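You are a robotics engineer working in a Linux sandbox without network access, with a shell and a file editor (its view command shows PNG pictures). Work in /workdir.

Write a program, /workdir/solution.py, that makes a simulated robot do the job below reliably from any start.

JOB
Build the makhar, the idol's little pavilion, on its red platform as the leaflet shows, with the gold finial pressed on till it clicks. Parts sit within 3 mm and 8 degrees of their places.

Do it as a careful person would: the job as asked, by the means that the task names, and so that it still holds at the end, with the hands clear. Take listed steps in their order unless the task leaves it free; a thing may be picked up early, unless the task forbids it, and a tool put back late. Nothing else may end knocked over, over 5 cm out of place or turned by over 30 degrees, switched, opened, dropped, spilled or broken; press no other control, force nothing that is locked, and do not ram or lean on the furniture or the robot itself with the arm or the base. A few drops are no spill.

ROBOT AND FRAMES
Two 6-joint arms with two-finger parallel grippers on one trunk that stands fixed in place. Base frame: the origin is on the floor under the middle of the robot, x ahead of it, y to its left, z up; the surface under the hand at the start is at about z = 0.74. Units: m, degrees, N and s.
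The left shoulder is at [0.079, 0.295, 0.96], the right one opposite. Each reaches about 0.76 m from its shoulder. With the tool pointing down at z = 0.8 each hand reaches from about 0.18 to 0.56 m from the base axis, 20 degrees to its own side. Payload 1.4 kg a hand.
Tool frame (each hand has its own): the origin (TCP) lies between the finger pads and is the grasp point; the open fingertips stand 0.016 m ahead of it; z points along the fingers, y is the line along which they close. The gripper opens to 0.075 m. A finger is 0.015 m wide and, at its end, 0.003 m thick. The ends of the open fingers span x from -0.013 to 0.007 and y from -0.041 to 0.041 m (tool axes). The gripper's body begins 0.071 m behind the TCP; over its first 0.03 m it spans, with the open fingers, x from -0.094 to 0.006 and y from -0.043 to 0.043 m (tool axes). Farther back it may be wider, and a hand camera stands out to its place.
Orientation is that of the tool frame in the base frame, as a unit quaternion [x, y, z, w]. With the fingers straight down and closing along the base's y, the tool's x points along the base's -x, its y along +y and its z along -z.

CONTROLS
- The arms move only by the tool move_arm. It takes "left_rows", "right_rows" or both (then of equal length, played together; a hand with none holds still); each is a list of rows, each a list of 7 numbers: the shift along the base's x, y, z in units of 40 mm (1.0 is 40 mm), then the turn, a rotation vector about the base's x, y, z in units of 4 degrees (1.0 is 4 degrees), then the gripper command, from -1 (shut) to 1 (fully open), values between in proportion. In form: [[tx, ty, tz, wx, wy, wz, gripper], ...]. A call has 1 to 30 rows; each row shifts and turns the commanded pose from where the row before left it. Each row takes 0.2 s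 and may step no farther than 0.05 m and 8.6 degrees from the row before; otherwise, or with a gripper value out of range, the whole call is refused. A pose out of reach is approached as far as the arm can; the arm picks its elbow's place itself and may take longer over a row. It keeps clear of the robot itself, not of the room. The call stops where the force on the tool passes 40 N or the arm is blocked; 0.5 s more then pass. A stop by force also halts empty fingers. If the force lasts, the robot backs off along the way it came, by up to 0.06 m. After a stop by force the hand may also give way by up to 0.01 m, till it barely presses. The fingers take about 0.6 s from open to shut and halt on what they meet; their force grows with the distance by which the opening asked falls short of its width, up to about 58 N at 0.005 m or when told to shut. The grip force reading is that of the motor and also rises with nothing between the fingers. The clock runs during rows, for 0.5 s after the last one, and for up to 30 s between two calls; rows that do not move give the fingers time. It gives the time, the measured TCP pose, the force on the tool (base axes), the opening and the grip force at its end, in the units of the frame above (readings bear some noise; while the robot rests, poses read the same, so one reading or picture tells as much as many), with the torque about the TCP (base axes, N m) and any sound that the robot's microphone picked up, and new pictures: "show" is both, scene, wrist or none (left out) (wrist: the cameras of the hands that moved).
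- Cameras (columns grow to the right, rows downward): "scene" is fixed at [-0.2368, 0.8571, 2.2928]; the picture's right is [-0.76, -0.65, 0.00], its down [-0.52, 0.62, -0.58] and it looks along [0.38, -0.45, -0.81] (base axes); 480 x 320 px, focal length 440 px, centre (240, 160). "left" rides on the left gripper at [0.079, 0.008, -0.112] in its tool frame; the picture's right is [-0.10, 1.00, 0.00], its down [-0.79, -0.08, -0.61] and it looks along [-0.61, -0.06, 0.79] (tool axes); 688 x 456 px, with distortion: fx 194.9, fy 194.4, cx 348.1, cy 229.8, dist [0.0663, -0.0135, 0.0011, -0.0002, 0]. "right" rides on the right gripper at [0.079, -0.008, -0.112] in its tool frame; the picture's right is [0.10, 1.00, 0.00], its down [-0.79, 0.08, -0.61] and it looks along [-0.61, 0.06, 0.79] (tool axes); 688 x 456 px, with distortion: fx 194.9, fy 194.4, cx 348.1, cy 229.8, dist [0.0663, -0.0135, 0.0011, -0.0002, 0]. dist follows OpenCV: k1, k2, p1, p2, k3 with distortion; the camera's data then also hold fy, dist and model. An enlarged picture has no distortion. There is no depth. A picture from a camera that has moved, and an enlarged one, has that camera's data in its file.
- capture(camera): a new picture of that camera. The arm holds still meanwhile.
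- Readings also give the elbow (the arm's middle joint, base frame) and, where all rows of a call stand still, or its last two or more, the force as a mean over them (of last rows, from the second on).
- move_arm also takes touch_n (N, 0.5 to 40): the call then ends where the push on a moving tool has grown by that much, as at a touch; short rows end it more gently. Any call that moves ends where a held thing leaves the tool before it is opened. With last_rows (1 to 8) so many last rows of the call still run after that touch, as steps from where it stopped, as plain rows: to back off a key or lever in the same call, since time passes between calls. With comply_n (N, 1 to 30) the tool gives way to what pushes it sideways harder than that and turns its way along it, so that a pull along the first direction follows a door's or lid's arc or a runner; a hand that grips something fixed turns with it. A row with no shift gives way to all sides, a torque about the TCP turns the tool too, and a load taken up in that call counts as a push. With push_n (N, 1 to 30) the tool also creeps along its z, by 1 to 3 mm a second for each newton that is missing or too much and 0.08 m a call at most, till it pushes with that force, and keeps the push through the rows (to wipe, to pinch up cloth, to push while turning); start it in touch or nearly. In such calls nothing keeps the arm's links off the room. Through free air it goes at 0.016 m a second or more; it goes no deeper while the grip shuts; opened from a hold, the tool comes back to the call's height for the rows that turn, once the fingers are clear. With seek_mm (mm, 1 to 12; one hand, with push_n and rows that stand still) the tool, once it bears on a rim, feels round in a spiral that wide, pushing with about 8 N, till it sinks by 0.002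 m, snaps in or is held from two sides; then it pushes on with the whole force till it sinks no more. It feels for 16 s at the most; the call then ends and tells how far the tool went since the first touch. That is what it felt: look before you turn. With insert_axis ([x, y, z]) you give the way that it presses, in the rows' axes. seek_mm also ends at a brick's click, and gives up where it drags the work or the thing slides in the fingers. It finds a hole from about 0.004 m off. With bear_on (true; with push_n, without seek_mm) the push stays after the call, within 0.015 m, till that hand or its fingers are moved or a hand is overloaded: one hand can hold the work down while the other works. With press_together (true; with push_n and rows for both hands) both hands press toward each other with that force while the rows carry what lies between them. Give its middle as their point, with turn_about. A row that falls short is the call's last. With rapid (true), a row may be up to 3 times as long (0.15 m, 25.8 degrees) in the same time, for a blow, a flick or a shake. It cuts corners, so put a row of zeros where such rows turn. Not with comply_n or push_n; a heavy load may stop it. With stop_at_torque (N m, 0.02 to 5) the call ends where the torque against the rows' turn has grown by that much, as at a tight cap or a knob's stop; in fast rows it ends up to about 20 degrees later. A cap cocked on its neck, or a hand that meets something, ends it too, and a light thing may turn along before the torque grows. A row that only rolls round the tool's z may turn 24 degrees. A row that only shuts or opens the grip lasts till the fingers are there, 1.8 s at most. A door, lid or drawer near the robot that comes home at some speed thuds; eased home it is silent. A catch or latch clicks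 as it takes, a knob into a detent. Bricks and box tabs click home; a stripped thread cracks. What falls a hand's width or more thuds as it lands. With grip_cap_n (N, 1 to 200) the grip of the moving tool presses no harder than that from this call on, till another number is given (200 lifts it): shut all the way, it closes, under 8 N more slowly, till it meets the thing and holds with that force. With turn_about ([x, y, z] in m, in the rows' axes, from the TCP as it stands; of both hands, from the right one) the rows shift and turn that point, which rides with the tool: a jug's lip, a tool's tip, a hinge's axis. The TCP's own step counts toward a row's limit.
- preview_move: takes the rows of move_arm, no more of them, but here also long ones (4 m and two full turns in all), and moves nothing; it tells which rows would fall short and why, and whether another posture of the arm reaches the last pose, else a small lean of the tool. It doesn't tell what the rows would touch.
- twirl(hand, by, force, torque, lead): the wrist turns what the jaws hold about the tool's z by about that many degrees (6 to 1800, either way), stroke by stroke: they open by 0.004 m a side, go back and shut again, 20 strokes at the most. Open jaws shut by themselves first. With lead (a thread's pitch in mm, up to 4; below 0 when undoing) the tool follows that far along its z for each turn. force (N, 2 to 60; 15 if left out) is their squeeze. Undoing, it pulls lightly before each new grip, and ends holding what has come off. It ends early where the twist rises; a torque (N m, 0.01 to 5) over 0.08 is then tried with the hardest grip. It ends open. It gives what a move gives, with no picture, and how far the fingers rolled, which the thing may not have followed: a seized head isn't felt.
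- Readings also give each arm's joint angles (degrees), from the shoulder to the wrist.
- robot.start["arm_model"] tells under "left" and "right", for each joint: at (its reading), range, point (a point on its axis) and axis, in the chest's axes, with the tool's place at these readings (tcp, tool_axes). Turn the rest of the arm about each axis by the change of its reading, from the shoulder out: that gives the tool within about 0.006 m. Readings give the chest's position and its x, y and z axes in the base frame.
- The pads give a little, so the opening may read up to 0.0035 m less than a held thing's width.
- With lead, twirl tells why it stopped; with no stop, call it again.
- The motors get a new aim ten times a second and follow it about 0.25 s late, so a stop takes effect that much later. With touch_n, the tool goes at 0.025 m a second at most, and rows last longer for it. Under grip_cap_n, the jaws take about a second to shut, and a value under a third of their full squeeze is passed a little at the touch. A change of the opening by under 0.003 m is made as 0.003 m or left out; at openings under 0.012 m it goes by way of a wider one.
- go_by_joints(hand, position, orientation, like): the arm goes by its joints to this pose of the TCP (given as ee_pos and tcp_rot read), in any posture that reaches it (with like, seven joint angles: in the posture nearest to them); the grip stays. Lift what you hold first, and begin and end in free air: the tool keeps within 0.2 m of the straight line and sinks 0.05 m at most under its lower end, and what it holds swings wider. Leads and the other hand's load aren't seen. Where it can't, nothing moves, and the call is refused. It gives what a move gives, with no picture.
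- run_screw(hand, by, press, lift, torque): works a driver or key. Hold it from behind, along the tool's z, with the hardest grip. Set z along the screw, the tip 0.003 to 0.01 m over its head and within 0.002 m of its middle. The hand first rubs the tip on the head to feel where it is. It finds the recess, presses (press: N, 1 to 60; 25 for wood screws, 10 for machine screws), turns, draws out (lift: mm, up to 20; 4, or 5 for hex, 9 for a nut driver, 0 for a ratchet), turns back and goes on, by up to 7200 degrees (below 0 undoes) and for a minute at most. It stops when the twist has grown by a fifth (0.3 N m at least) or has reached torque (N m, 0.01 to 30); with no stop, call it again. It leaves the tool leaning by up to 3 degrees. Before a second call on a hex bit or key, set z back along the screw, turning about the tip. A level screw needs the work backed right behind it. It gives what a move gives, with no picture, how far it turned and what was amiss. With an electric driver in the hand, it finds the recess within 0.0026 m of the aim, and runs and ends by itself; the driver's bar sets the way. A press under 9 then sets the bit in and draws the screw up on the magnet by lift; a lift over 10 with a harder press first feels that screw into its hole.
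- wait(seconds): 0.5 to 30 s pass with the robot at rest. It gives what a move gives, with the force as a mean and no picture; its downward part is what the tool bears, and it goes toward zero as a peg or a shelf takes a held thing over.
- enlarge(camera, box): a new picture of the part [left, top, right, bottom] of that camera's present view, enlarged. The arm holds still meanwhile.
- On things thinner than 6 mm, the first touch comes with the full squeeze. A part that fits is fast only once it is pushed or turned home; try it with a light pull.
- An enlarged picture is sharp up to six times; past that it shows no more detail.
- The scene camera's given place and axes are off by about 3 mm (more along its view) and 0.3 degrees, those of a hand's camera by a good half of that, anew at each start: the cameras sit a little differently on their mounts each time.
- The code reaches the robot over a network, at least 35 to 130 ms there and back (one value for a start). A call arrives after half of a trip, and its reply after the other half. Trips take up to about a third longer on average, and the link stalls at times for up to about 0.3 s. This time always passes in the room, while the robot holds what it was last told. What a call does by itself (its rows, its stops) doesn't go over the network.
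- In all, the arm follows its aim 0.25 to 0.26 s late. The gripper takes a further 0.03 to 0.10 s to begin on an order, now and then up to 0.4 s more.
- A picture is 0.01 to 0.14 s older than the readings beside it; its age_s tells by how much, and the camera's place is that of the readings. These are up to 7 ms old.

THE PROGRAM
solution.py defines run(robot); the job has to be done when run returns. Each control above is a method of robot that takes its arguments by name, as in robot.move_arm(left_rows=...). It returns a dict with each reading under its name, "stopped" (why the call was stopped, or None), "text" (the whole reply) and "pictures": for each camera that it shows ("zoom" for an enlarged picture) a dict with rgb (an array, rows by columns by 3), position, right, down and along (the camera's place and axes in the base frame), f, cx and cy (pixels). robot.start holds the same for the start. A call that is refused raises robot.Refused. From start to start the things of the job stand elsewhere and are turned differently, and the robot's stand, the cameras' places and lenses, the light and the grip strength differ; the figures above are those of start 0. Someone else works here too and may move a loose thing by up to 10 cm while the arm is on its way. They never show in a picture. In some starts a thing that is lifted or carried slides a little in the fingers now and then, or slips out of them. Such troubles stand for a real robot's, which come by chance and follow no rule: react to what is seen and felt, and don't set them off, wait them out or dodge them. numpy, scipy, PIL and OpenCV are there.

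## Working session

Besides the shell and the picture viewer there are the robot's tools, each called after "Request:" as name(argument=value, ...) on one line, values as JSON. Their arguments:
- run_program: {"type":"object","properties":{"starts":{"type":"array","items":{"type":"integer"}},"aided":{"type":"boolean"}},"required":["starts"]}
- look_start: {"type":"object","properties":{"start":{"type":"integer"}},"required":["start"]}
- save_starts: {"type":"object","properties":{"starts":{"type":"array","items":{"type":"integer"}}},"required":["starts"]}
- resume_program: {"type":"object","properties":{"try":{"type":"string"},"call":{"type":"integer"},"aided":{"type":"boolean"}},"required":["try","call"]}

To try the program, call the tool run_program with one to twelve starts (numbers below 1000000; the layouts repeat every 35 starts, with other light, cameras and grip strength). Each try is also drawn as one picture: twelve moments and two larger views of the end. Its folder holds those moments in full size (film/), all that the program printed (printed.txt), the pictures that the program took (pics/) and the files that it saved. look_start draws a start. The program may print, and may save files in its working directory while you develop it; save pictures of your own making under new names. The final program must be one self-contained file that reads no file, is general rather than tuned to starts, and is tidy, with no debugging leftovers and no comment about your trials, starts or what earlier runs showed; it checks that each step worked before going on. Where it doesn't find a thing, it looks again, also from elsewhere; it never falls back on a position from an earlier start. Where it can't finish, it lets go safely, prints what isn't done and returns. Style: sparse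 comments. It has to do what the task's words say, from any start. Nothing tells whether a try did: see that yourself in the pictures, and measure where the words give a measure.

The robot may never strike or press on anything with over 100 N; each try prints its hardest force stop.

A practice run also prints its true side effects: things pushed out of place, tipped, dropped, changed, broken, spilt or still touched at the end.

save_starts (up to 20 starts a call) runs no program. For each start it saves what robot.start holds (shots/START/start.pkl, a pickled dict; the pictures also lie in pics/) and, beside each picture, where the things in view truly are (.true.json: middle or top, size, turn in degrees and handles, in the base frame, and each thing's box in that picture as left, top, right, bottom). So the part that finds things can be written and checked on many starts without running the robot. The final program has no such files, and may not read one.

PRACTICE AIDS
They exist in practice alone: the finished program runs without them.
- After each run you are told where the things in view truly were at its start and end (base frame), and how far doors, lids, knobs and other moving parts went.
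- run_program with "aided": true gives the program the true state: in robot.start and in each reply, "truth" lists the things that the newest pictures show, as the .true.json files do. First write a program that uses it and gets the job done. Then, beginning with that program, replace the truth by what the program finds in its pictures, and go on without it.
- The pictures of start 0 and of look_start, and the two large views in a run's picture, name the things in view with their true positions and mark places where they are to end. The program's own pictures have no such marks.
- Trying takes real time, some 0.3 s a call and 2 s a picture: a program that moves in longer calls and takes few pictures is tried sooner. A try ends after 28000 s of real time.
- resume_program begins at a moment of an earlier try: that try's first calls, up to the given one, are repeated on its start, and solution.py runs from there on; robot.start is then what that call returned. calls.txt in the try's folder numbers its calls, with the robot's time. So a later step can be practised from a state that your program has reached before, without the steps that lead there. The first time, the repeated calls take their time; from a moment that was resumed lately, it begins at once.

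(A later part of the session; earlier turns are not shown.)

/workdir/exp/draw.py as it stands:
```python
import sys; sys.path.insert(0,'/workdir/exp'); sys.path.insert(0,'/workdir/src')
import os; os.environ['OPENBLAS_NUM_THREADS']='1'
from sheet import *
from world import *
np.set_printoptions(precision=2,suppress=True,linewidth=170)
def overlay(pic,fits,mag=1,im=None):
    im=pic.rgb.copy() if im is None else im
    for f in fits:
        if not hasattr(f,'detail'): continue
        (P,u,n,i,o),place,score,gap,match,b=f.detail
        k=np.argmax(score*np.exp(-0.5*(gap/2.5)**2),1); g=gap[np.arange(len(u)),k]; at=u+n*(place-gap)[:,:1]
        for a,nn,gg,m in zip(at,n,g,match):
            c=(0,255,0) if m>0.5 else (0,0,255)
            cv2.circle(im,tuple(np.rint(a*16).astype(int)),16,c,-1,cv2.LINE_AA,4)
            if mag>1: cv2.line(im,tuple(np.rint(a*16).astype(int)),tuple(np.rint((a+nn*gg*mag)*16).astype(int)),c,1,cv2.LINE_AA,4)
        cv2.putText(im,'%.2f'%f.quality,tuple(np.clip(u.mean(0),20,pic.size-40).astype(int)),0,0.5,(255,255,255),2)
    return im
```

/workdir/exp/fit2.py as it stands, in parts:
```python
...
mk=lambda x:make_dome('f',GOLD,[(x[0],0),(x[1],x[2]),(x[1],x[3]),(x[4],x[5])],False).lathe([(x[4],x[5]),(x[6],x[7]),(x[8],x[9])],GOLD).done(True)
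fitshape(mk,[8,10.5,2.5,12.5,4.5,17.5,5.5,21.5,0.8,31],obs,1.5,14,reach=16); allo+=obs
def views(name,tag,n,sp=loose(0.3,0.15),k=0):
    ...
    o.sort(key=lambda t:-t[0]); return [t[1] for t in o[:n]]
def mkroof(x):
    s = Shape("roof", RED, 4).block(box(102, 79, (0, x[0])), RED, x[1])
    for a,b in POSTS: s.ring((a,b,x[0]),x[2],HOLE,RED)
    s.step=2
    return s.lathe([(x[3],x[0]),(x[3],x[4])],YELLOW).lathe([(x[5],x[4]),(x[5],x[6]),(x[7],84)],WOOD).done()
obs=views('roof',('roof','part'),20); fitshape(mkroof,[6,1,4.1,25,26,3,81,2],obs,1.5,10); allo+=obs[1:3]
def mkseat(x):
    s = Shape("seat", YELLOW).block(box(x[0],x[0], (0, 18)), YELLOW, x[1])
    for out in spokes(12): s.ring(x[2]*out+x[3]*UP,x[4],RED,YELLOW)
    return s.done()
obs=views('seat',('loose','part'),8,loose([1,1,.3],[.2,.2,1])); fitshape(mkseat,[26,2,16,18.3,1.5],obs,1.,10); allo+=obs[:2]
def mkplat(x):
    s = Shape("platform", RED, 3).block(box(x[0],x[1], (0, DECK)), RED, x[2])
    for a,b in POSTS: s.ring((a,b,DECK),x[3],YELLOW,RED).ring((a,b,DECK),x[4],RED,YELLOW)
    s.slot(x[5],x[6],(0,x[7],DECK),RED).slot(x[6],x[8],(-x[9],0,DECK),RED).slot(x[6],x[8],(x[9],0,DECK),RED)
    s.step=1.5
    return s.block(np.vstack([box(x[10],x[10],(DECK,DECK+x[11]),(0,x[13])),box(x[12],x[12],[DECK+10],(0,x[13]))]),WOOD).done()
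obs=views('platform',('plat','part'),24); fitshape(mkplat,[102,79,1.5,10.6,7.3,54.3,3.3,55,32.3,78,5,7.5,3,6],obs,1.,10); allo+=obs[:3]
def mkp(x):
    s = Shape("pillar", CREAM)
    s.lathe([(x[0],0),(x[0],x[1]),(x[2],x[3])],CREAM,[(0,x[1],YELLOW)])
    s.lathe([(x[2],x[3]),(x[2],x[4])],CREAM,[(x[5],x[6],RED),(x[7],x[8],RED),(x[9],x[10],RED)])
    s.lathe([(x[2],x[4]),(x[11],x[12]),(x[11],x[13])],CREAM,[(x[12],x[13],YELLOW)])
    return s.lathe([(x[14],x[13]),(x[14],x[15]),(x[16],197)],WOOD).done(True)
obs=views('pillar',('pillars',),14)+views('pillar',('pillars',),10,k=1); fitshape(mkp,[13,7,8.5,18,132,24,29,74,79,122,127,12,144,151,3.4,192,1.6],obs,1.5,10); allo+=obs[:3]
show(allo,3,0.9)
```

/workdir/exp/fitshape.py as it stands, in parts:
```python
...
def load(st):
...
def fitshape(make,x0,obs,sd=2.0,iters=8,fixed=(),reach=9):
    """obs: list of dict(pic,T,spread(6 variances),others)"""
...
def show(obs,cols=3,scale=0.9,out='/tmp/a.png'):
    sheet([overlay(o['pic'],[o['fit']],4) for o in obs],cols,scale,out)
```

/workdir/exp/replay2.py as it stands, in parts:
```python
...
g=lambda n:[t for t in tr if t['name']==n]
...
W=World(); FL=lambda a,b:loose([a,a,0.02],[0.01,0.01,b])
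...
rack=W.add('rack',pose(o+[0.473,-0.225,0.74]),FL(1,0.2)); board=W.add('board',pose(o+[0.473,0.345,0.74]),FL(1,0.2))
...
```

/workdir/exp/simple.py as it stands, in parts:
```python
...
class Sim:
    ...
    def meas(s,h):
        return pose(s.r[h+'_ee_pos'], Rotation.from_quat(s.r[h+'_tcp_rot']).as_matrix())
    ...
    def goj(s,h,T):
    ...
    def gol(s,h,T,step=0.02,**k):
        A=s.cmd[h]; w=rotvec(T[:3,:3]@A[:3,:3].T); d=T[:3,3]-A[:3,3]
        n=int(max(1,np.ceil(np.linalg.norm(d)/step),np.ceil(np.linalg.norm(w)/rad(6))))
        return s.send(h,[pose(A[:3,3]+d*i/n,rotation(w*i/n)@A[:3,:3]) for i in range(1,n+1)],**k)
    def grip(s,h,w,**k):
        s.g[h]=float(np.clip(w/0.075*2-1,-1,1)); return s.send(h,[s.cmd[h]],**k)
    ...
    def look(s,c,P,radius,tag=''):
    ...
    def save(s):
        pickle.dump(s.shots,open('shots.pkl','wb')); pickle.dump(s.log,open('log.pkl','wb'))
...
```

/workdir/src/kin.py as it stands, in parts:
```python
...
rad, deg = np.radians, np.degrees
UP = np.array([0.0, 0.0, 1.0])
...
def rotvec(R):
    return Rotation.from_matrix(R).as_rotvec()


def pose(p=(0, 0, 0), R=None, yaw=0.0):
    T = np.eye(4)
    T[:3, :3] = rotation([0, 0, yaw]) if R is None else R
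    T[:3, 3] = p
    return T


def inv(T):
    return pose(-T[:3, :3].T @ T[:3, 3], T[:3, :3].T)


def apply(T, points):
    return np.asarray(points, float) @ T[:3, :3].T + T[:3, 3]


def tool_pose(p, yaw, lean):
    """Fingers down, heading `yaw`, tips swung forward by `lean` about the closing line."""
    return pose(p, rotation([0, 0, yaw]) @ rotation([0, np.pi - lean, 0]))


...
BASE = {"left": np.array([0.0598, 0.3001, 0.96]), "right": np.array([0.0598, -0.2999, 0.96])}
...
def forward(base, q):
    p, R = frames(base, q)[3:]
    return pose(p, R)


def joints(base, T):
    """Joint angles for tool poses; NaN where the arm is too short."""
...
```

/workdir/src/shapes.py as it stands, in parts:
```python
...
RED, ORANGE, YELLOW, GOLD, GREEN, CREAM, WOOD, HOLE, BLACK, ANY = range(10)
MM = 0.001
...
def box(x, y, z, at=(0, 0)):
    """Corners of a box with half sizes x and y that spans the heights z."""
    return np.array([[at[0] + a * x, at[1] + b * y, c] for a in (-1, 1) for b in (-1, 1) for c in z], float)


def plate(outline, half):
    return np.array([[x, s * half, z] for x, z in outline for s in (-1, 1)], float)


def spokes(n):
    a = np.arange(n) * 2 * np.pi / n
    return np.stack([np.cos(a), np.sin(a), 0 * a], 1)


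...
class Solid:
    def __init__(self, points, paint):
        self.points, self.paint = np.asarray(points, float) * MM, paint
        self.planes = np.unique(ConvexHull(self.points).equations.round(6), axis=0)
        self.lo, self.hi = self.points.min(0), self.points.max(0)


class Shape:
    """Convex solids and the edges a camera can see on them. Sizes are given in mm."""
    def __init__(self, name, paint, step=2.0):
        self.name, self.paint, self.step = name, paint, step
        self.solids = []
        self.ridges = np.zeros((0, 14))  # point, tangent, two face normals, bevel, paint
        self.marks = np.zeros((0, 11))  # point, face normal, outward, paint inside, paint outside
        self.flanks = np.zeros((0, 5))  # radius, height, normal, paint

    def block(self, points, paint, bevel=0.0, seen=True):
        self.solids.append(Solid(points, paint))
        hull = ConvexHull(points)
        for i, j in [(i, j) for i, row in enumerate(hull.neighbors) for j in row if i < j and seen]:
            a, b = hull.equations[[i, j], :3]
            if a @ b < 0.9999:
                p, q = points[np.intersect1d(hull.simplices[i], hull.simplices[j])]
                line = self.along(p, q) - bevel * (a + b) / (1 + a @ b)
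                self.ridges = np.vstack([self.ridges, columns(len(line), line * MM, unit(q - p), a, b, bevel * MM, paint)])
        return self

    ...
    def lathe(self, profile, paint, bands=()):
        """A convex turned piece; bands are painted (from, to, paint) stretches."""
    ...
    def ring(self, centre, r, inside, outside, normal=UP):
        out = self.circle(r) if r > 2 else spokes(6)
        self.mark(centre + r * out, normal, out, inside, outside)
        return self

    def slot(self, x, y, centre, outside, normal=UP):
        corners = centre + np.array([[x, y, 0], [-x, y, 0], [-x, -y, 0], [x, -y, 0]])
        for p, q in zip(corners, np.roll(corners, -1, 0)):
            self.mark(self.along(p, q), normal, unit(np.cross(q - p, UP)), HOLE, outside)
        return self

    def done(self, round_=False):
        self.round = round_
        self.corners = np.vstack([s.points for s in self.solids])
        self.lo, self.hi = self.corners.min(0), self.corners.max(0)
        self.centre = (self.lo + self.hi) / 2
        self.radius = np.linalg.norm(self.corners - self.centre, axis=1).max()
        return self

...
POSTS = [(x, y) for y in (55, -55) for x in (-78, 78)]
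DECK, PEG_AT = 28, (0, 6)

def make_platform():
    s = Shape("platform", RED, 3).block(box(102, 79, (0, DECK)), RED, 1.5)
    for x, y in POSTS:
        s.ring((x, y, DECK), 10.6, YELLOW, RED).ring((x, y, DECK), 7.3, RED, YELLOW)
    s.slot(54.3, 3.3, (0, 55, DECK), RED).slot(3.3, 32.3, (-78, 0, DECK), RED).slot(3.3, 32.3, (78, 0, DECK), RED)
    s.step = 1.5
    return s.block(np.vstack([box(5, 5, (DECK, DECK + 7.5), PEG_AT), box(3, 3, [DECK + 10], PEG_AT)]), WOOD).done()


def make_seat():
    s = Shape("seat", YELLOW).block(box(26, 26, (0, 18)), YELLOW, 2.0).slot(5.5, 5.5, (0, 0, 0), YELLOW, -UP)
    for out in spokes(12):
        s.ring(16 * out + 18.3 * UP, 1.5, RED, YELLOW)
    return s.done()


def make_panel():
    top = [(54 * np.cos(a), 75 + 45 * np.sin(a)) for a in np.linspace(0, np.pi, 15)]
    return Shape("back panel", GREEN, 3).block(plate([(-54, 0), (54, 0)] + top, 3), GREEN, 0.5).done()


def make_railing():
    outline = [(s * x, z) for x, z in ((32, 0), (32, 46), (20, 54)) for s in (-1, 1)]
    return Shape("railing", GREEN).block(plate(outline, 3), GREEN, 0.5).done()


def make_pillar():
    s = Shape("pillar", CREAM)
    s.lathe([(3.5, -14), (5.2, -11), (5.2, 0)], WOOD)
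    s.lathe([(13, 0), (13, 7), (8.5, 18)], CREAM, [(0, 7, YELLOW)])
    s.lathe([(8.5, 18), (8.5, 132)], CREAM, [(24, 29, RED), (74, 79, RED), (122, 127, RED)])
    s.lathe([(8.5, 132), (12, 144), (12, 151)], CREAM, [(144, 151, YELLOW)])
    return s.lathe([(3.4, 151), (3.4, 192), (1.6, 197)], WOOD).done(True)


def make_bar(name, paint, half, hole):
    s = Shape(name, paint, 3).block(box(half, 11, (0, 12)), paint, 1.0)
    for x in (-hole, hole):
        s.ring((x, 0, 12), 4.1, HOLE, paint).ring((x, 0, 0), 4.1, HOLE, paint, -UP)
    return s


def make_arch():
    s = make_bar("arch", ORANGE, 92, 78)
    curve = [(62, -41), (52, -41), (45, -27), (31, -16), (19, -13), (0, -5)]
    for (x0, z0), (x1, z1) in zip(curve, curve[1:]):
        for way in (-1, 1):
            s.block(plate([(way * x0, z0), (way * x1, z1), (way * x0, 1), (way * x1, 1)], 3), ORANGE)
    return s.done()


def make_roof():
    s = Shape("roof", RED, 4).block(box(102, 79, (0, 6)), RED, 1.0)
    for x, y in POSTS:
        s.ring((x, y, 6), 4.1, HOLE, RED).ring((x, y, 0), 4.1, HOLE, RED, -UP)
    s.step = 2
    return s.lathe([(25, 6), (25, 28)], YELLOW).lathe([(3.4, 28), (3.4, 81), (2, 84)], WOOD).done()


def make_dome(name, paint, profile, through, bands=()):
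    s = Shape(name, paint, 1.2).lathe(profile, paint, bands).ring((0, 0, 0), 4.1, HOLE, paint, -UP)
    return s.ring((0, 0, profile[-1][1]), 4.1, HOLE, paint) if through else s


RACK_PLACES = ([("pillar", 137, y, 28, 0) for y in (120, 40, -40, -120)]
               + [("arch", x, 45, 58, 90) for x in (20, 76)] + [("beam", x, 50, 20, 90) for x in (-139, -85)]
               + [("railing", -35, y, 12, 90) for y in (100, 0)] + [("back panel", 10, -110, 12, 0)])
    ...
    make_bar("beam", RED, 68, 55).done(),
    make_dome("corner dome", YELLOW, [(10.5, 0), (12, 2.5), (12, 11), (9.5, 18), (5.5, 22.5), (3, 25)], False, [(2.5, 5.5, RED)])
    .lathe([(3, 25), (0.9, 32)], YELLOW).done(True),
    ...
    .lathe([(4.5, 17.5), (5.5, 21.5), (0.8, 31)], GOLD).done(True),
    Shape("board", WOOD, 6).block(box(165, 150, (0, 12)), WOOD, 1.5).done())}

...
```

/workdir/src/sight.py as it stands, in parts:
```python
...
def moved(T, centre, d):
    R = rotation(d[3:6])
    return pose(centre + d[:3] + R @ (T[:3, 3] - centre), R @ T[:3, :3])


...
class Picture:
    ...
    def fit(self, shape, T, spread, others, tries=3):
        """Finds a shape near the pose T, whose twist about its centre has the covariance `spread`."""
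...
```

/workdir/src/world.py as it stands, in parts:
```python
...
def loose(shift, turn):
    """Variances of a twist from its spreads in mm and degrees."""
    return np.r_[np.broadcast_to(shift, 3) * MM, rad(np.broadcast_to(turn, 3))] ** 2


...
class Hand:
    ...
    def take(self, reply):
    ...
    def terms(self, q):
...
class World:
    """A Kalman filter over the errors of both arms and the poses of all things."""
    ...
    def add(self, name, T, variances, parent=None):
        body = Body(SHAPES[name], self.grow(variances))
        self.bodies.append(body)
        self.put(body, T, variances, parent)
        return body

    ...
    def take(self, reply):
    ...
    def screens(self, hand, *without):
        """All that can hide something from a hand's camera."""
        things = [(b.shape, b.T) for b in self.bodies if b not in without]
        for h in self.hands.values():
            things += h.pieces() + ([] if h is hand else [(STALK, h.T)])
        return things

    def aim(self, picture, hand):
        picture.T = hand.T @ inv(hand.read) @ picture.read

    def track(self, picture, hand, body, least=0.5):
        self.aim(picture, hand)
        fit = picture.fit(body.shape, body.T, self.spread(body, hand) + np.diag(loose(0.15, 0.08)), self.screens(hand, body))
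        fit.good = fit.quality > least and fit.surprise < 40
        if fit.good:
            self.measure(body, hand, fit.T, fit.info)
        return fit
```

View /tmp/a.png

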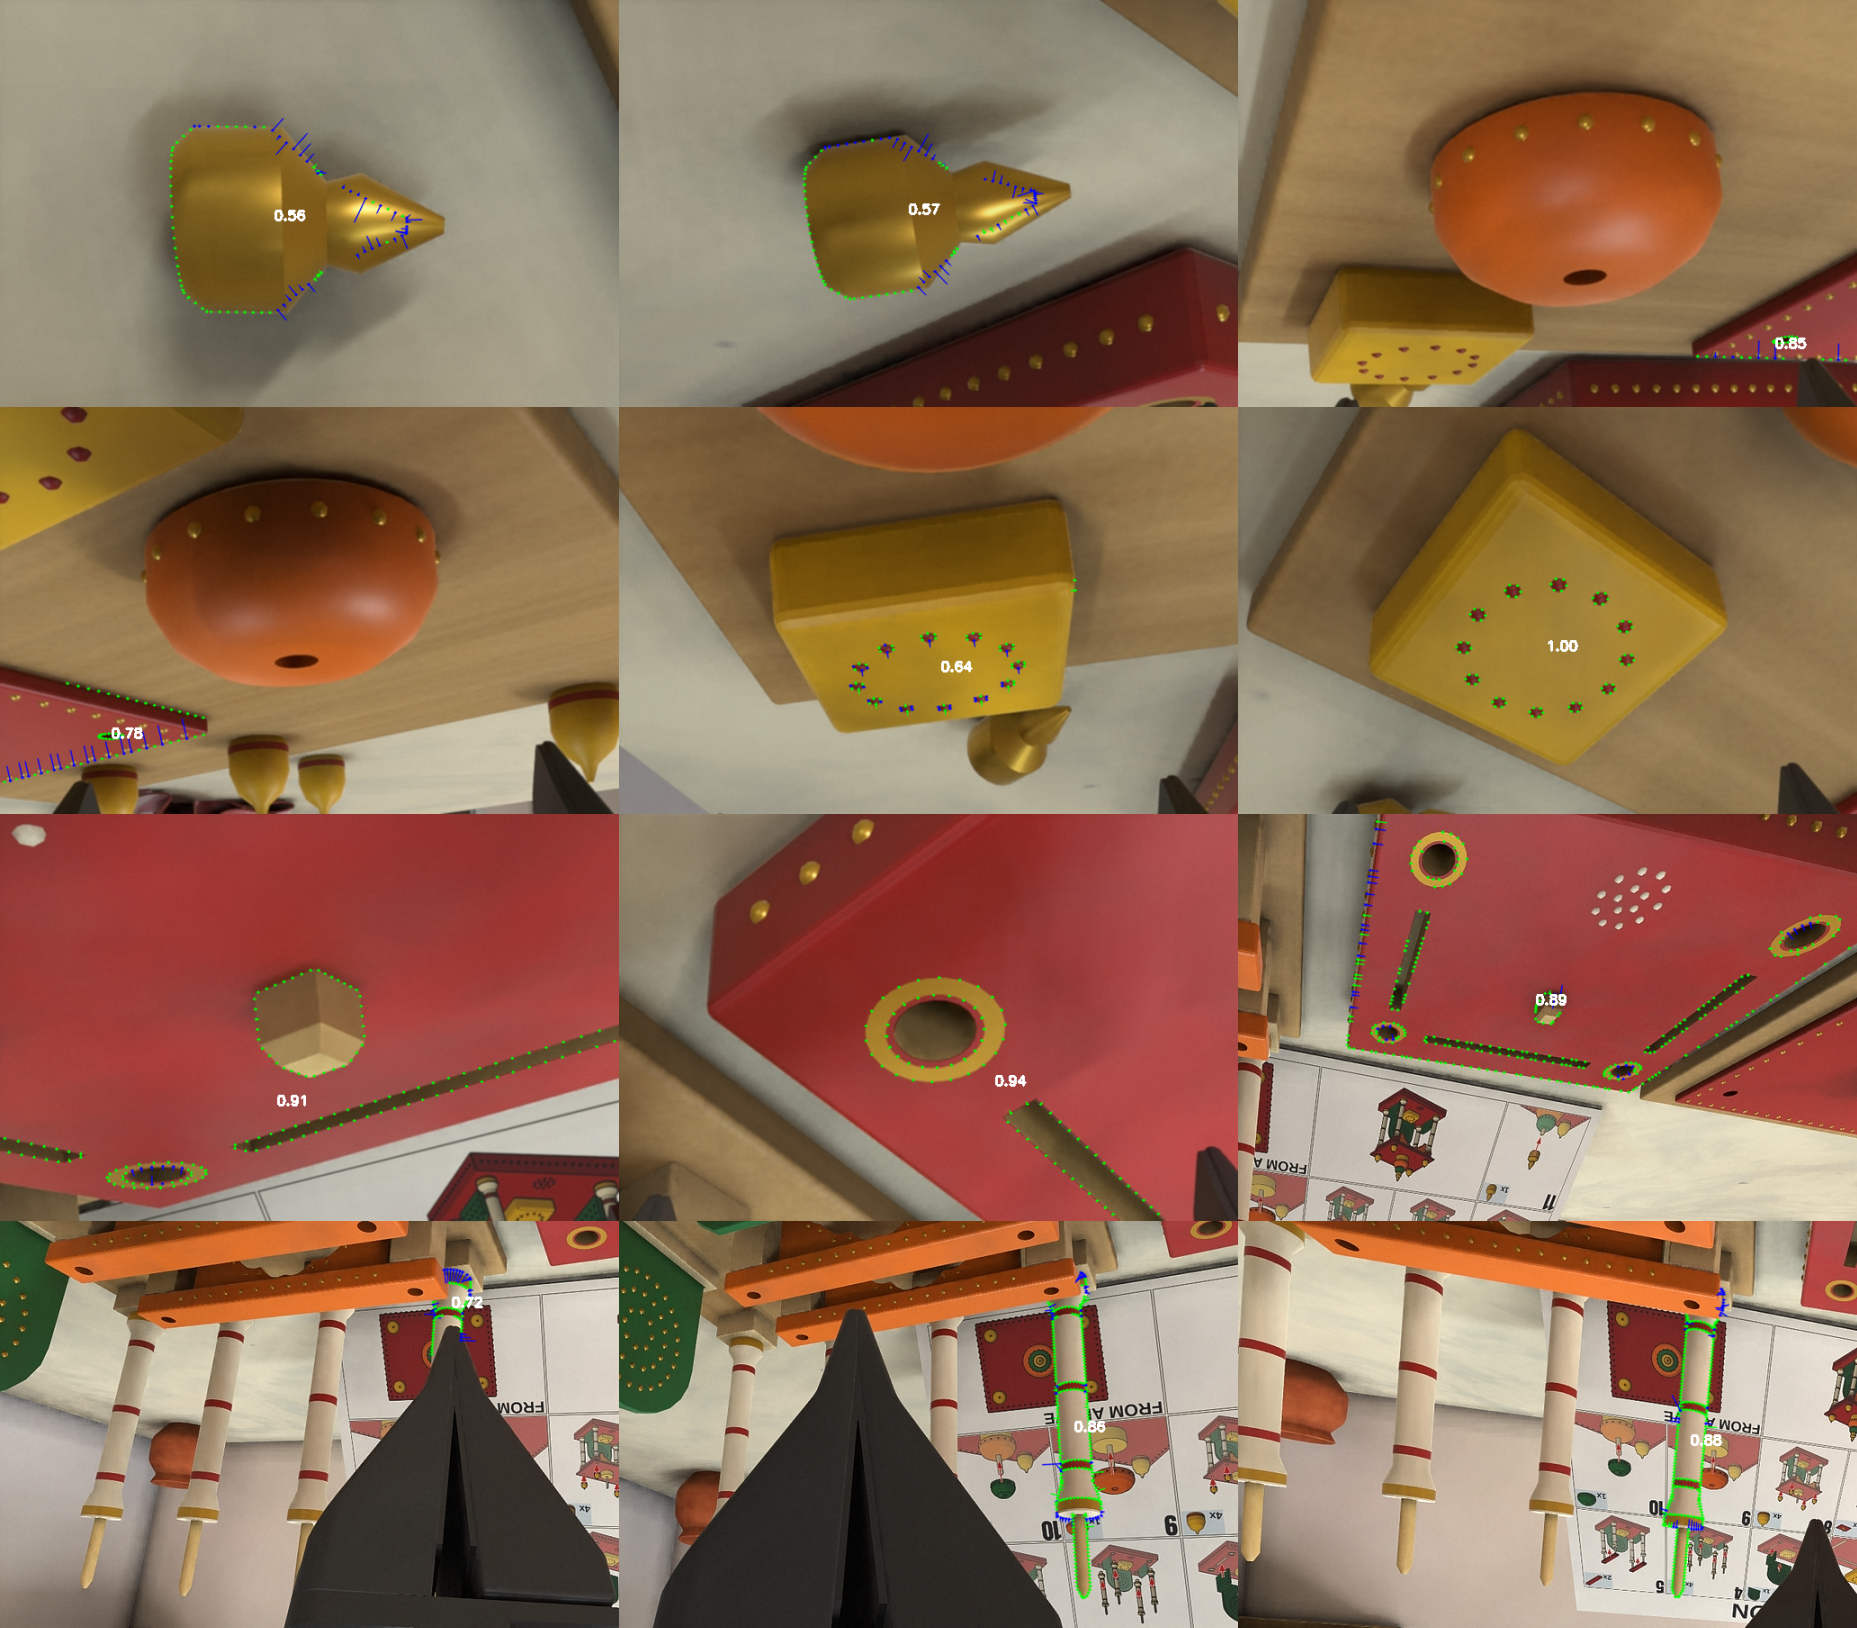

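```bash
cd /workdir && python3 - <<'E'
s=open('src/shapes.py').read()
s=s.replace('''    def __init__(self, points, paint):
        self.points, self.paint = np.asarray(points, float) * MM, paint
        self.planes = np.unique(ConvexHull(self.points).equations.round(6), axis=0)
''','''    def __init__(self, points, paint, inset=0.0):
        self.points, self.paint = np.asarray(points, float) * MM, paint
        self.planes = np.unique(ConvexHull(self.points).equations.round(6), axis=0) + [0, 0, 0, inset * MM]
''')
s=s.replace("self.solids.append(Solid(points, paint))\n        hull","self.solids.append(Solid(points, paint, 0.35 * bevel))\n        hull")
s=s.replace("DECK, PEG_AT = 28, (0, 6)","DECK, PEG_AT = 28, (0, 5)")
s=s.replace("box(102, 79, (0, DECK)), RED, 1.5)","box(102, 79.5, (0, DECK)), RED, 2.0)").replace("10.6, YELLOW","10.5, YELLOW")
s=s.replace("s.slot(54.3, 3.3, (0, 55, DECK), RED).slot(3.3, 32.3, (-78, 0, DECK), RED).slot(3.3, 32.3,","s.slot(54.4, 3.3, (0, 55, DECK), RED).slot(3.3, 32.4, (-78, 0, DECK), RED).slot(3.3, 32.4,")
s=s.replace("DECK + 7.5), PEG_AT), box(3, 3,","DECK + 7), PEG_AT), box(3.2, 3.2,")
s=s.replace("YELLOW, 2.0).slot","YELLOW, 3.0).slot").replace("18.3 * UP, 1.5","18.2 * UP, 1.4")
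s=s.replace('''[(13, 0), (13, 7), (8.5, 18)], CREAM, [(0, 7, YELLOW)]''','''[(13, 0), (13, 9), (8.5, 19.5)], CREAM, [(0, 9, YELLOW)]''').replace("[(8.5, 18), (8.5, 132)]","[(8.5, 19.5), (8.5, 132.5)]")
s=s.replace("[(8.5, 132), (12, 144), (12, 151)], CREAM, [(144, 151, YELLOW)]","[(8.5, 132.5), (12, 145), (12, 152)], CREAM, [(145, 151, YELLOW)]")
s=s.replace("[(3.4, 151), (3.4, 192), (1.6, 197)]","[(3.5, 152), (3.5, 192.3), (1.1, 197)]")
s=s.replace("[(25, 6), (25, 28)], YELLOW).lathe([(3.4, 28), (3.4, 81), (2, 84)]","[(25, 6), (25, 26)], YELLOW).lathe([(4, 26), (4, 81), (2.5, 84)]").replace("(0, 6)), RED, 1.0)","(0, 6)), RED, 1.5)")
open('src/shapes.py','w').write(s)
s=open('exp/fit2.py').read()
a=s.index('def mkroof'); 
s=s[:a].replace('[8,10.5,2.5,12.5,4.5,17.5,5.5,21.5,0.8,31]','[8.7,11,3,15,5,21,6,25.5,1,38]')+'''
def mkseat(x):
    s = Shape("seat", YELLOW).block(box(x[0],x[0], (0, 18)), YELLOW, x[1])
    for out in spokes(12): s.ring(x[2]*out+x[3]*UP,x[4],RED,YELLOW)
    return s.done()
obs=views('seat',('loose','part'),8,loose([1,1,.3],[.2,.2,1])); fitshape(mkseat,[26,3,16,18.3,1.5],obs,1.,10); allo+=obs[:2]
def mkb(x):
    top=[(54*np.cos(a),x[0]+(120-x[0])*np.sin(a)) for a in np.linspace(0,np.pi,N)]
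    return Shape("back panel",GREEN,3).block(plate([(-54,0),(54,0)]+top,x[1]),GREEN,x[2]).done()
for N in(9,11,13,15,17):
    obs=views('back panel',('rack','pillars'),20); fitshape(mkb,[72,3,0.8],obs,[6,.3,.5],10)
allo+=obs[:3]
def mkr(x):
    return Shape("railing",GREEN).block(plate([(s*a,z) for a,z in((32,0),(32,x[0]),(x[1],54)) for s in(-1,1)],x[2]),GREEN,x[3]).done()
obs=views('railing',('rack','pillars'),20); fitshape(mkr,[46,20,3,0.8],obs,[3,3,.3,.5],10); allo+=obs[:2]
def mka(x):
    s=Shape('a',ORANGE,3).block(box(92,11,(0,12)),ORANGE,x[0])
    for a in(-78,78): s.ring((a,0,12),x[1],HOLE,ORANGE)
    curve=[(x[2],-41),(x[3],-41),(45,x[4]),(31,x[5]),(19,x[6]),(0,x[7])]
    for (x0,z0),(x1,z1) in zip(curve,curve[1:]):
        for way in(-1,1): s.block(plate([(way*x0,z0),(way*x1,z1),(way*x0,1),(way*x1,1)],x[8]),ORANGE)
    return s.done()
obs=views('arch',('rack','pillars'),24); fitshape(mka,[1.5,4.1,62,52,-27,-16,-13,-5,3],obs,2,10); allo+=obs[:3]
show(allo,3,0.9)
'''
open('exp/fit3.py','w').write(s)
E
cd exp && time python3 fit3.py
```

```text
0.03959872096818769
0.03809928705376686
q [0.88 0.9  0.91] 
 x [ 8.83 10.9   2.99 15.06  4.93 20.93  5.92 25.92  0.97 37.89] 
 sd [0.21 0.05 0.27 0.19 0.11 0.16 0.1  0.28 0.1  0.14]
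q [0.65 0.8  0.89] 
 x [25.97  3.09 16.02 18.1   1.4 ] 
 sd [0.05 0.15 0.05 0.06 0.03]
q [0.93 0.96 0.97] 
 x [76.39  2.99  0.63] 
 sd [0.43 0.11 0.27]
q [0.97 0.97 0.99] 
 x [75.62  3.    0.75] 
 sd [0.43 0.11 0.27]
q [0.98 1.   1.  ] 
 x [75.17  3.01  0.82] 
 sd [0.45 0.11 0.27]
q [0.98 0.98 0.99] 
 x [75.1   3.02  0.89] 
 sd [0.44 0.11 0.27]
q [0.98 0.99 0.99] 
 x [74.76  3.02  0.88] 
 sd [0.46 0.11 0.27]
q [0.92 0.96 0.99] 
 x [45.92 20.14  3.1   1.33] 
 sd [0.21 0.35 0.18 0.31]
q [0.91 0.97 1.  ] 
 x [  1.33   3.92  61.77  51.71 -29.8  -18.2  -12.33  -3.43   2.52] 
 sd [0.09 0.07 0.17 0.33 0.45 0.32 0.37 0.54 0.16]
real	0m14.252s
user	0m14.049s
sys	0m0.188s
```

View /tmp/a.png

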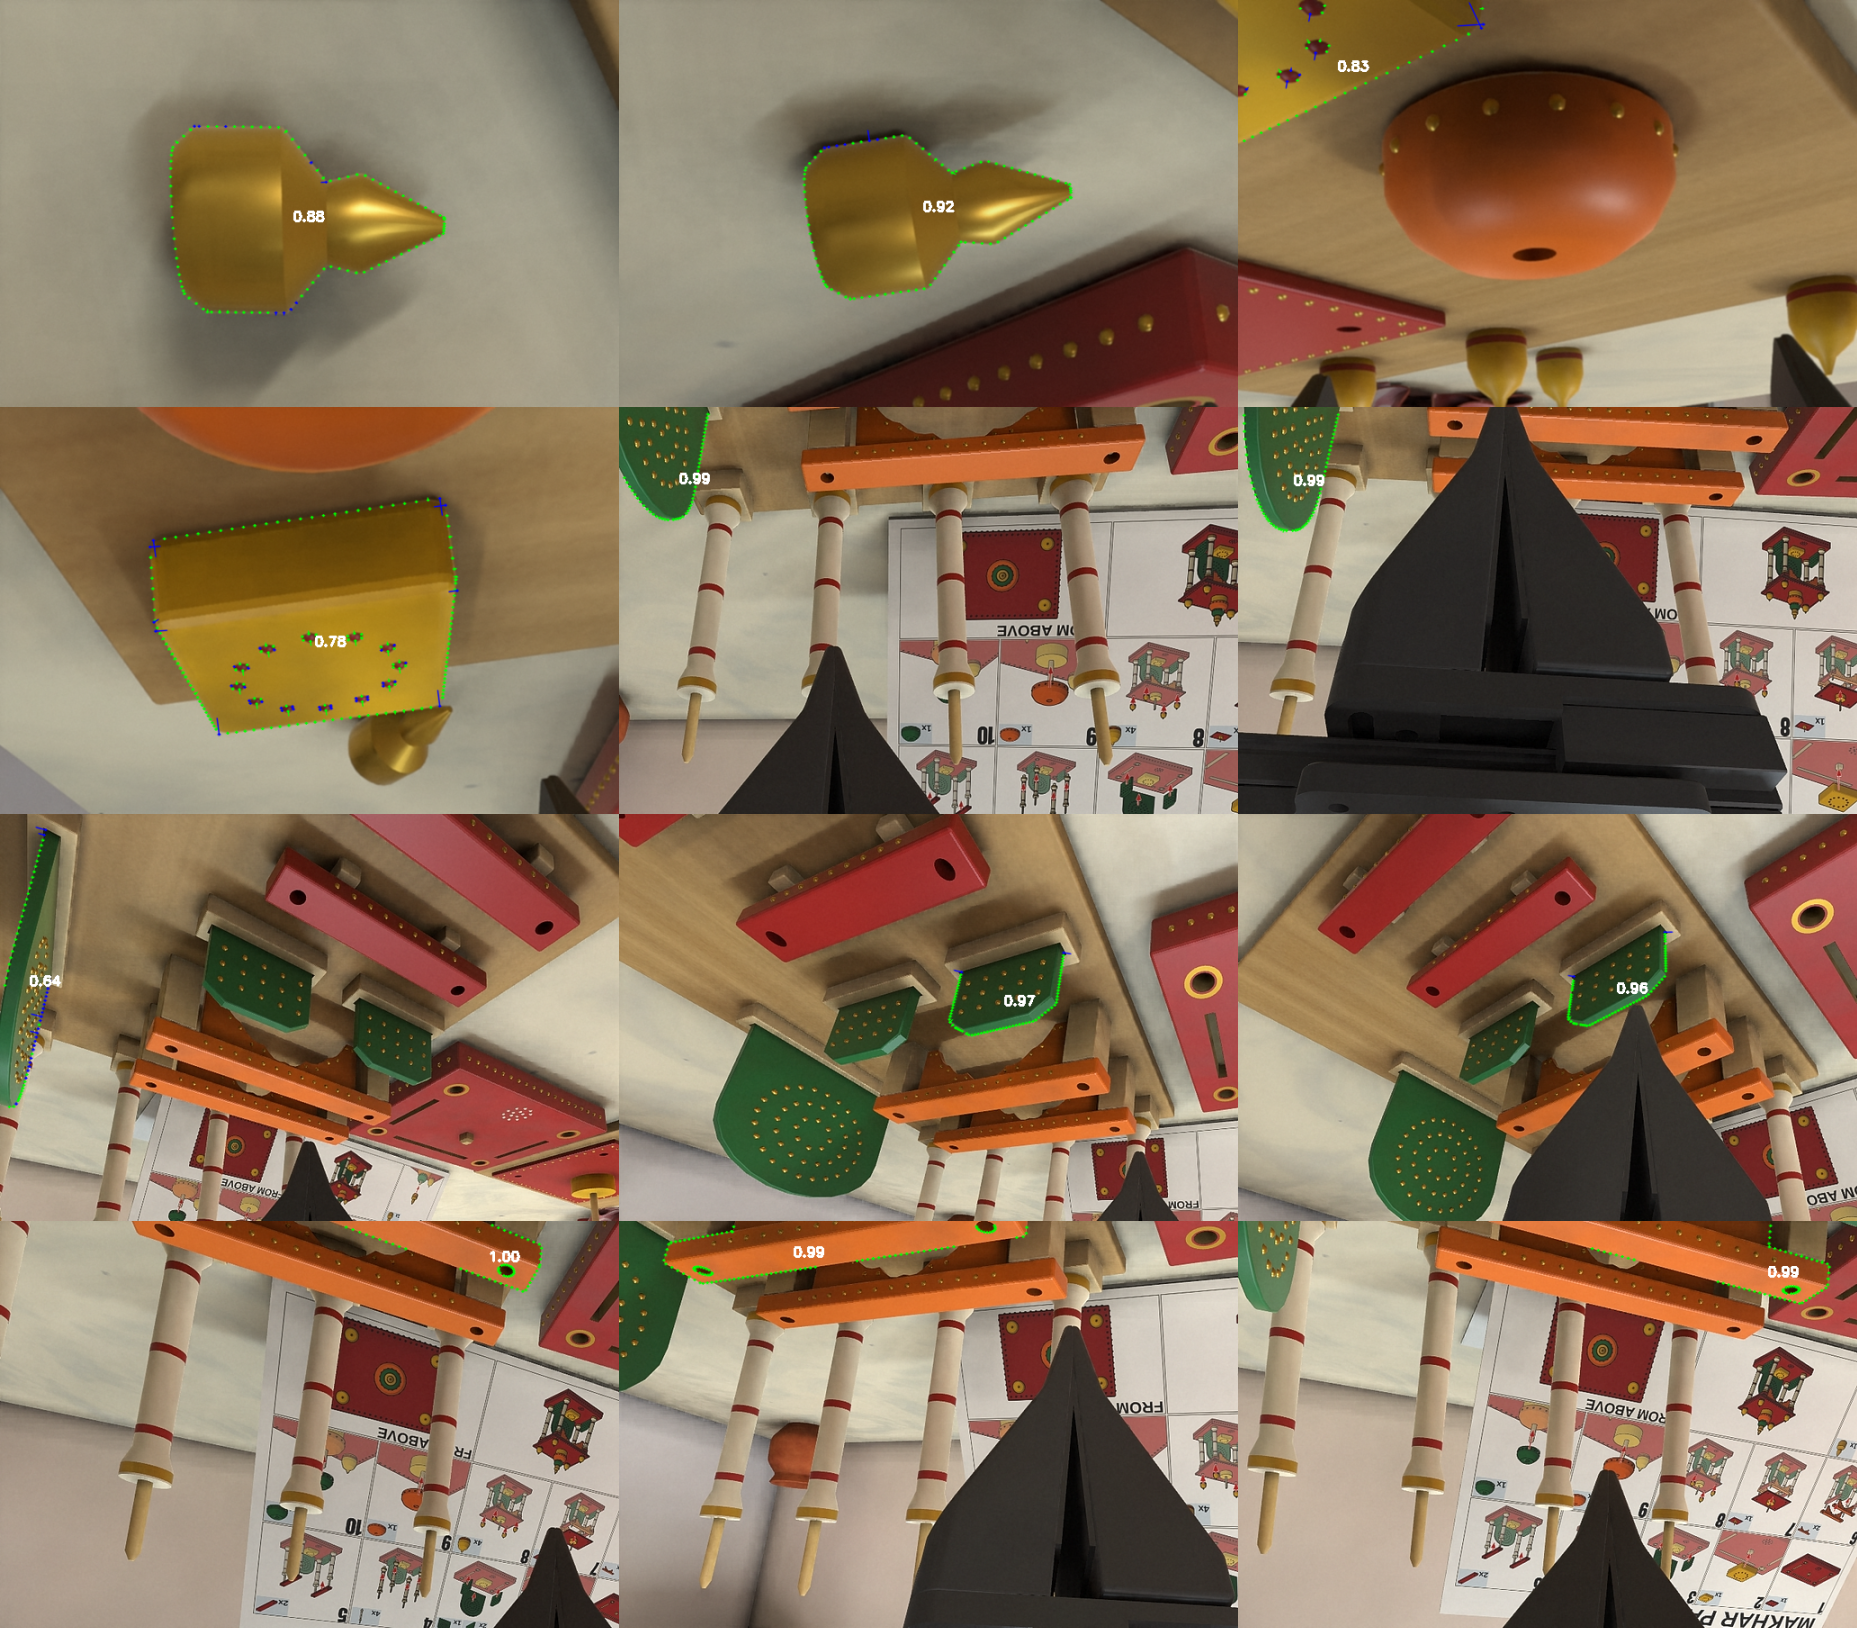

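```bash
cd /workdir && python3 - <<'E'
s=open('src/shapes.py').read()
s=s.replace("np.linspace(0, np.pi, 15)","np.linspace(0, np.pi, 13)").replace("top, 3), GREEN, 0.5)","top, 3), GREEN, 1.0)").replace("plate(outline, 3), GREEN, 0.5)","plate(outline, 3), GREEN, 1.0)")
s=s.replace("(0, 12)), paint, 1.0)","(0, 12)), paint, 1.5)").replace("4.1, HOLE, paint).ring((x, 0, 0), 4.1,","4, HOLE, paint).ring((x, 0, 0), 4,").replace("4.1, HOLE, RED","4, HOLE, RED")
s=s.replace("[(62, -41), (52, -41), (45, -27), (31, -16), (19, -13), (0, -5)]","[(62, -41), (52, -41), (45, -30), (31, -18), (19, -12.3), (0, -3.5)]").replace("(way * x1, 1)], 3), ORANGE)","(way * x1, 1)], 2.5), ORANGE)")
a=s.index('def make_dome'); b=s.index('RACK_PLACES =')
s=s[:a]+'''def make_dome(name, paint, profile, bore, through=False, bands=()):
    s = Shape(name, paint, 1.2).lathe(profile, paint, bands).ring((0, 0, 0), bore, HOLE, paint, -UP)
    return s.ring((0, 0, profile[-1][1]), bore, HOLE, paint) if through else s


'''+s[b:]
a=s.index('    make_dome("corner dome"'); b=s.index('    Shape("board"')
s=s[:a]+'''    make_dome("corner dome", YELLOW, [(11, 0), (12, 3), (12, 13), (9, 21), (3, 26)], 4, bands=[(3, 6, RED)])
    .lathe([(3, 26), (0.9, 32)], YELLOW).done(True),
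    make_dome("orange dome", ORANGE, [(26, 0), (28, 4), (28, 12.5), (24.3, 19.3), (17, 24)], 4.6, True).done(True),
    make_dome("green dome", GREEN, [(17, 0), (19, 3), (19, 10), (16.5, 15.3), (11.3, 20)], 4.6, True).done(True),
    make_dome("finial", GOLD, [(9, 0), (11, 3), (11, 15), (5, 21)], 4.4).lathe([(5, 21), (6, 26), (1, 38)], GOLD).done(True),
'''+s[b:]
open('src/shapes.py','w').write(s)
E
python3 - <<'E'
import pickle
L=pickle.load(open('/workdir/runs/007_start13/log.pkl','rb')); print(L[5][2]['text'][:1500]); print({k:v for k,v in L[5][2].items() if 'left' in k})
S=pickle.load(open('/workdir/runs/008_start13/shots.pkl','rb')); print({k:v for k,v in S[0]['pic'].items() if k!='rgb'})
E
cat > exp/sim2.py <<'E'
import os; os.environ['OPENBLAS_NUM_THREADS']='1'
from simple import *
from world import *
np.set_printoptions(precision=2,suppress=True,linewidth=170)
class Sim2(Sim):
    def __init__(s,robot):
        Sim.__init__(s,robot); s.W=W=World(); W.take(s.r); s.f=open('out.txt','w'); g=s.truth
        pil=np.array([t['centre'] for t in g('cream pillar')]); s.o=o=np.array([pil[0,0]-0.61,pil[:,1].max()+0.105,0])
        FL=lambda a,b:loose([a,a,0.02],[0.01,0.01,b])
        t=g('red platform')[0]; s.plat=W.add('platform',pose([*t['centre'][:2],0.74],yaw=rad(t['yaw'])),FL(0.5,0.5))
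        s.rack=W.add('rack',pose(o+[0.473,-0.225,0.74]),FL(1,0.2)); s.board=W.add('board',pose(o+[0.473,0.345,0.74]),FL(1,0.2))
        t=g('red roof')[0]; s.roof=W.add('roof',pose([*t['centre'][:2],0.752],yaw=rad(t['yaw'])),FL(0.5,0.5))
        t=g('yellow seat')[0]; s.seat=W.add('seat',pose([*t['centre'][:2],0.752],yaw=rad(t['yaw'])),FL(0.5,0.5))
        s.parts=[W.add(n,s.rack.T@pose(np.array([x,y,z])*MM,yaw=rad(a)),loose(0.4,0.3)) for n,x,y,z,a in RACK_PLACES]
    def say(s,*a): print(*a,file=s.f,flush=True)
    def send(s,h,Ts,**k):
        r=Sim.send(s,h,Ts,**k); s.W.take(r); return r
    def see(s,h,P,radius,tag='',skip=()):
        d=s.look(h,P,radius,tag)
        if d is None: return
        pic=Picture(d); H=s.W.hands[h]
        F={b:s.W.track(pic,H,b) for b in sorted(s.W.bodies,key=lambda b:b.name in('rack','board')) if b not in skip}
        s.W.aim(pic,H); s.shots[-1].update(T=pic.T.copy(),hands={k:(x.T.copy(),x.width) for k,x in s.W.hands.items()},bodies=[(b.name,b.T.copy()) for b in s.W.bodies])
        return F
    def toread(s,h,T):
        H=s.W.hands[h]; R=T
        for _ in range(3):
            q=joints(BASE[h],R)
            if not np.isfinite(q).all(): break
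            R=R@inv(moved(R,R[:3,3],H.terms(q)@H.error))@T
        return R
    def home(s,h):
        w=1 if h=='left' else -1
        s.goj(h,tool_pose([0.27,w*0.40,1.02],rad(w*15),0))
    def calib(s,h):
        P=s.plat.T[:3,3]; d=P-BASE[h]; a=np.arctan2(d[1],d[0]); L=np.hypot(*d[:2])
        for r,z,dy,lean in((L-0.22,0.98,0,10),(L-0.12,0.9,30,30),(L-0.17,0.86,-35,15),(L-0.1,0.88,0,48),(L-0.2,0.92,50,-5)):
            if s.goj(h,tool_pose(BASE[h]*[1,1,0]+[r*np.cos(a),r*np.sin(a),z],a+rad(dy),rad(lean))):
                s.see(h,P+0.02*UP,0.14,'plat'); s.see(h,P,0.4,'wide')
    def exact(s,h,T,n=4,way=-UP,back=0.008,log=False,true=True):
        B=BASE[h]; off=np.zeros(6)
        for i in range(n):
            R=s.toread(h,T) if true else T
            q=joints(B,R); qb=joints(B,pose(-way*back)@R); sg=np.where(q-qb>-1e-4,1,-1) if i==0 else sg
            qb=q-sg*np.maximum(abs(q-qb),rad([0.7,1.0,0.8,1.0,1.0,1.5]))
            s.send(h,[forward(B,off+q+(qb-q)*t) for t in(1,1,0.65,0.35,0.12,0,0)])
            M=s.meas(h); e=q-joints(B,M); off=off+e
            if log: s.say('  it',i,(M[:3,3]-R[:3,3])*1000,deg(e),'off',deg(off),sg)
E
cat > solution.py <<'E'
import sys
sys.path.insert(0,'/workdir/exp')
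from sim2 import *
def run(robot):
    s=Sim2(robot); h='left'; H=s.W.hands[h]; P=s.plat.T[:3,3].copy()
    try:
        s.home('right'); s.calib(h)
        for p,yaw,lean in(([0.42,0.15,0.9],-20,10),([0.55,0.05,0.98],-30,50),([0.35,0.3,0.88],70,0)):
            T=tool_pose(p,rad(yaw),rad(lean)); s.goj(h,T); s.say('servo',p); s.exact(h,T,5,log=True,true=False)
            for k in range(4):
                s.gol(h,pose(-0.004*UP)@s.cmd[h],0.002); s.say('  down',(s.meas(h)[:3,3]-T[:3,3])*1000)
        # press on the platform
        s.grip(h,0.0); d=P-BASE[h]; a=np.arctan2(d[1],d[0])
        T=tool_pose(apply(s.plat.T,[0,-0.03,0.028+0.022]),a,rad(30)); s.goj(h,s.toread(h,pose(0.04*UP)@T)); s.see(h,P,0.15); s.gol(h,s.toread(h,T)); s.see(h,P,0.15)
        for k in range(9):
            r=s.gol(h,pose(-0.004*UP)@s.cmd[h],0.002); T0=H.T.copy(); cov=s.W.cov.copy(); err=H.error.copy()
            pic=Picture(s.look(h,P,0.15)); s.W.aim(pic,H); f=pic.fit(s.plat.shape,s.plat.T,np.diag(loose(3,1)),s.W.screens(H,s.plat)); Tt=s.plat.T@inv(f.T)@H.T
            s.say('press',(s.cmd[h][:3,3]-s.meas(h)[:3,3])*1000,'est',(H.T[:3,3]-T[:3,3])*1000,'true',(Tt[:3,3]-T[:3,3])*1000,deg(rotvec(Tt[:3,:3]@H.T[:3,:3].T)),r[h+'_ft_force'],r['stopped'])
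        s.gol(h,s.toread(h,pose(0.01*UP)@T)); s.say('before touch',(s.cmd[h][:3,3]-s.meas(h)[:3,3])*1000)
        r=s.gol(h,pose(-0.04*UP)@s.cmd[h],0.002,touch_n=4); s.say(r['text'][:400],(H.T[:3,3]-T[:3,3])*1000)
        s.gol(h,s.toread(h,pose(0.01*UP)@T)); s.say('after touch',(s.cmd[h][:3,3]-s.meas(h)[:3,3])*1000)
        # drag by the peg
        s.gol(h,pose(0.03*UP)@s.cmd[h]); s.grip(h,0.04)
        yaw=rotvec(s.plat.T[:3,:3])[2]+np.pi/2
        T=tool_pose(apply(s.plat.T,[0,0.005,0.0335]),yaw,rad(35))@pose([0.002,0,-0.011])
        s.goj(h,s.toread(h,pose(0.03*UP)@T)); s.see(h,P,0.15); s.gol(h,s.toread(h,pose(0.008*UP)@T)); s.exact(h,T,2)
        r=s.grip(h,0); s.say('peg',r[h+'_width'],r[h+'_finger_force']); s.see(h,P,0.15)
        dist=0.04 if P[1]<0 else 0.10
        for k in range(int(dist/0.02)):
            r=s.gol(h,pose([-0.02,0,0])@s.cmd[h],0.005); s.say('drag',(s.cmd[h][:3,3]-s.meas(h)[:3,3])*1000,r[h+'_ft_force'],r[h+'_width'],r['stopped'])
            if r['stopped'] or np.linalg.norm(s.cmd[h][:3,3]-s.meas(h)[:3,3])>0.018:
                s.gol(h,s.meas(h)); break
        s.grip(h,0.04); s.gol(h,pose(0.08*UP)@s.cmd[h])
    finally: s.save()
E
```

```text
time_s: 11.1
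left_ee_pos: [0.2529, 0.4834, 0.9981]
left_tcp_rot: [-0.262, 0.965, 0.003, -0.001]
left_ft_force: [2.8, 1.3, 0.3]
left_mean force: [2.29, 1.28, 0.72]
left_torque: [0.1, -0.08, 0.04]
left_width: 0.0
left_finger_force: 43.3
left_joint angles: [-41.5, 8.0, 0.0, 91.9, 80.0, 90.4, -11.0]
left_elbow: [0.1029, 0.3379, 1.2211]
right_ee_pos: [0.2494, -0.4807, 0.9998]
right_tcp_rot: [0.253, 0.967, -0.003, 0.003]
right_ft_force: [-2.2, 2.2, -1.7]
right_mean force: [-2.29, 2.61, -2.05]
right_torque: [-0.07, -0.02, 0.0]
right_width: 0.075
right_finger_force: 0.0
right_joint angles: [-41.5, 6.8, 0.0, 92.8, 79.9, 90.2, -12.2]
right_elbow: [0.0979, -0.3343, 1.2221]
left joints allow a turn about the tool's z of: [110.0, -140.0]
chest position: [0.0002, -0.0, 0.96]
chest axes: [[1.0, 0.0, 0.0], [0.0, 1.0, 0.0], [0.0, 0.0, 1.0]]
{'left_ee_pos': [0.2529, 0.4834, 0.9981], 'left_tcp_rot': [-0.262, 0.965, 0.003, -0.001], 'left_ft_force': [2.8, 1.3, 0.3], 'left_mean force': [2.29, 1.28, 0.72], 'left_torque': [0.1, -0.08, 0.04], 'left_width': 0.0, 'left_finger_force': 43.3, 'left_joint angles': [-41.5, 8.0, 0.0, 91.9, 80.0, 90.4, -11.0], 'left_elbow': [0.1029, 0.3379, 1.2211], "left joints allow a turn about the tool's z of": [110.0, -140.0]}
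{'position': array([0.2198, 0.4964, 0.819 ]), 'right': array([0.0575, 0.9952, 0.0787]), 'down': array([ 0.0774, -0.0831,  0.9936]), 'along': array([ 0.9953, -0.051 , -0.0817]), 'f': 1173.6, 'cx': 388.8, 'cy': 564.8, 'age_s': 0.084}
```

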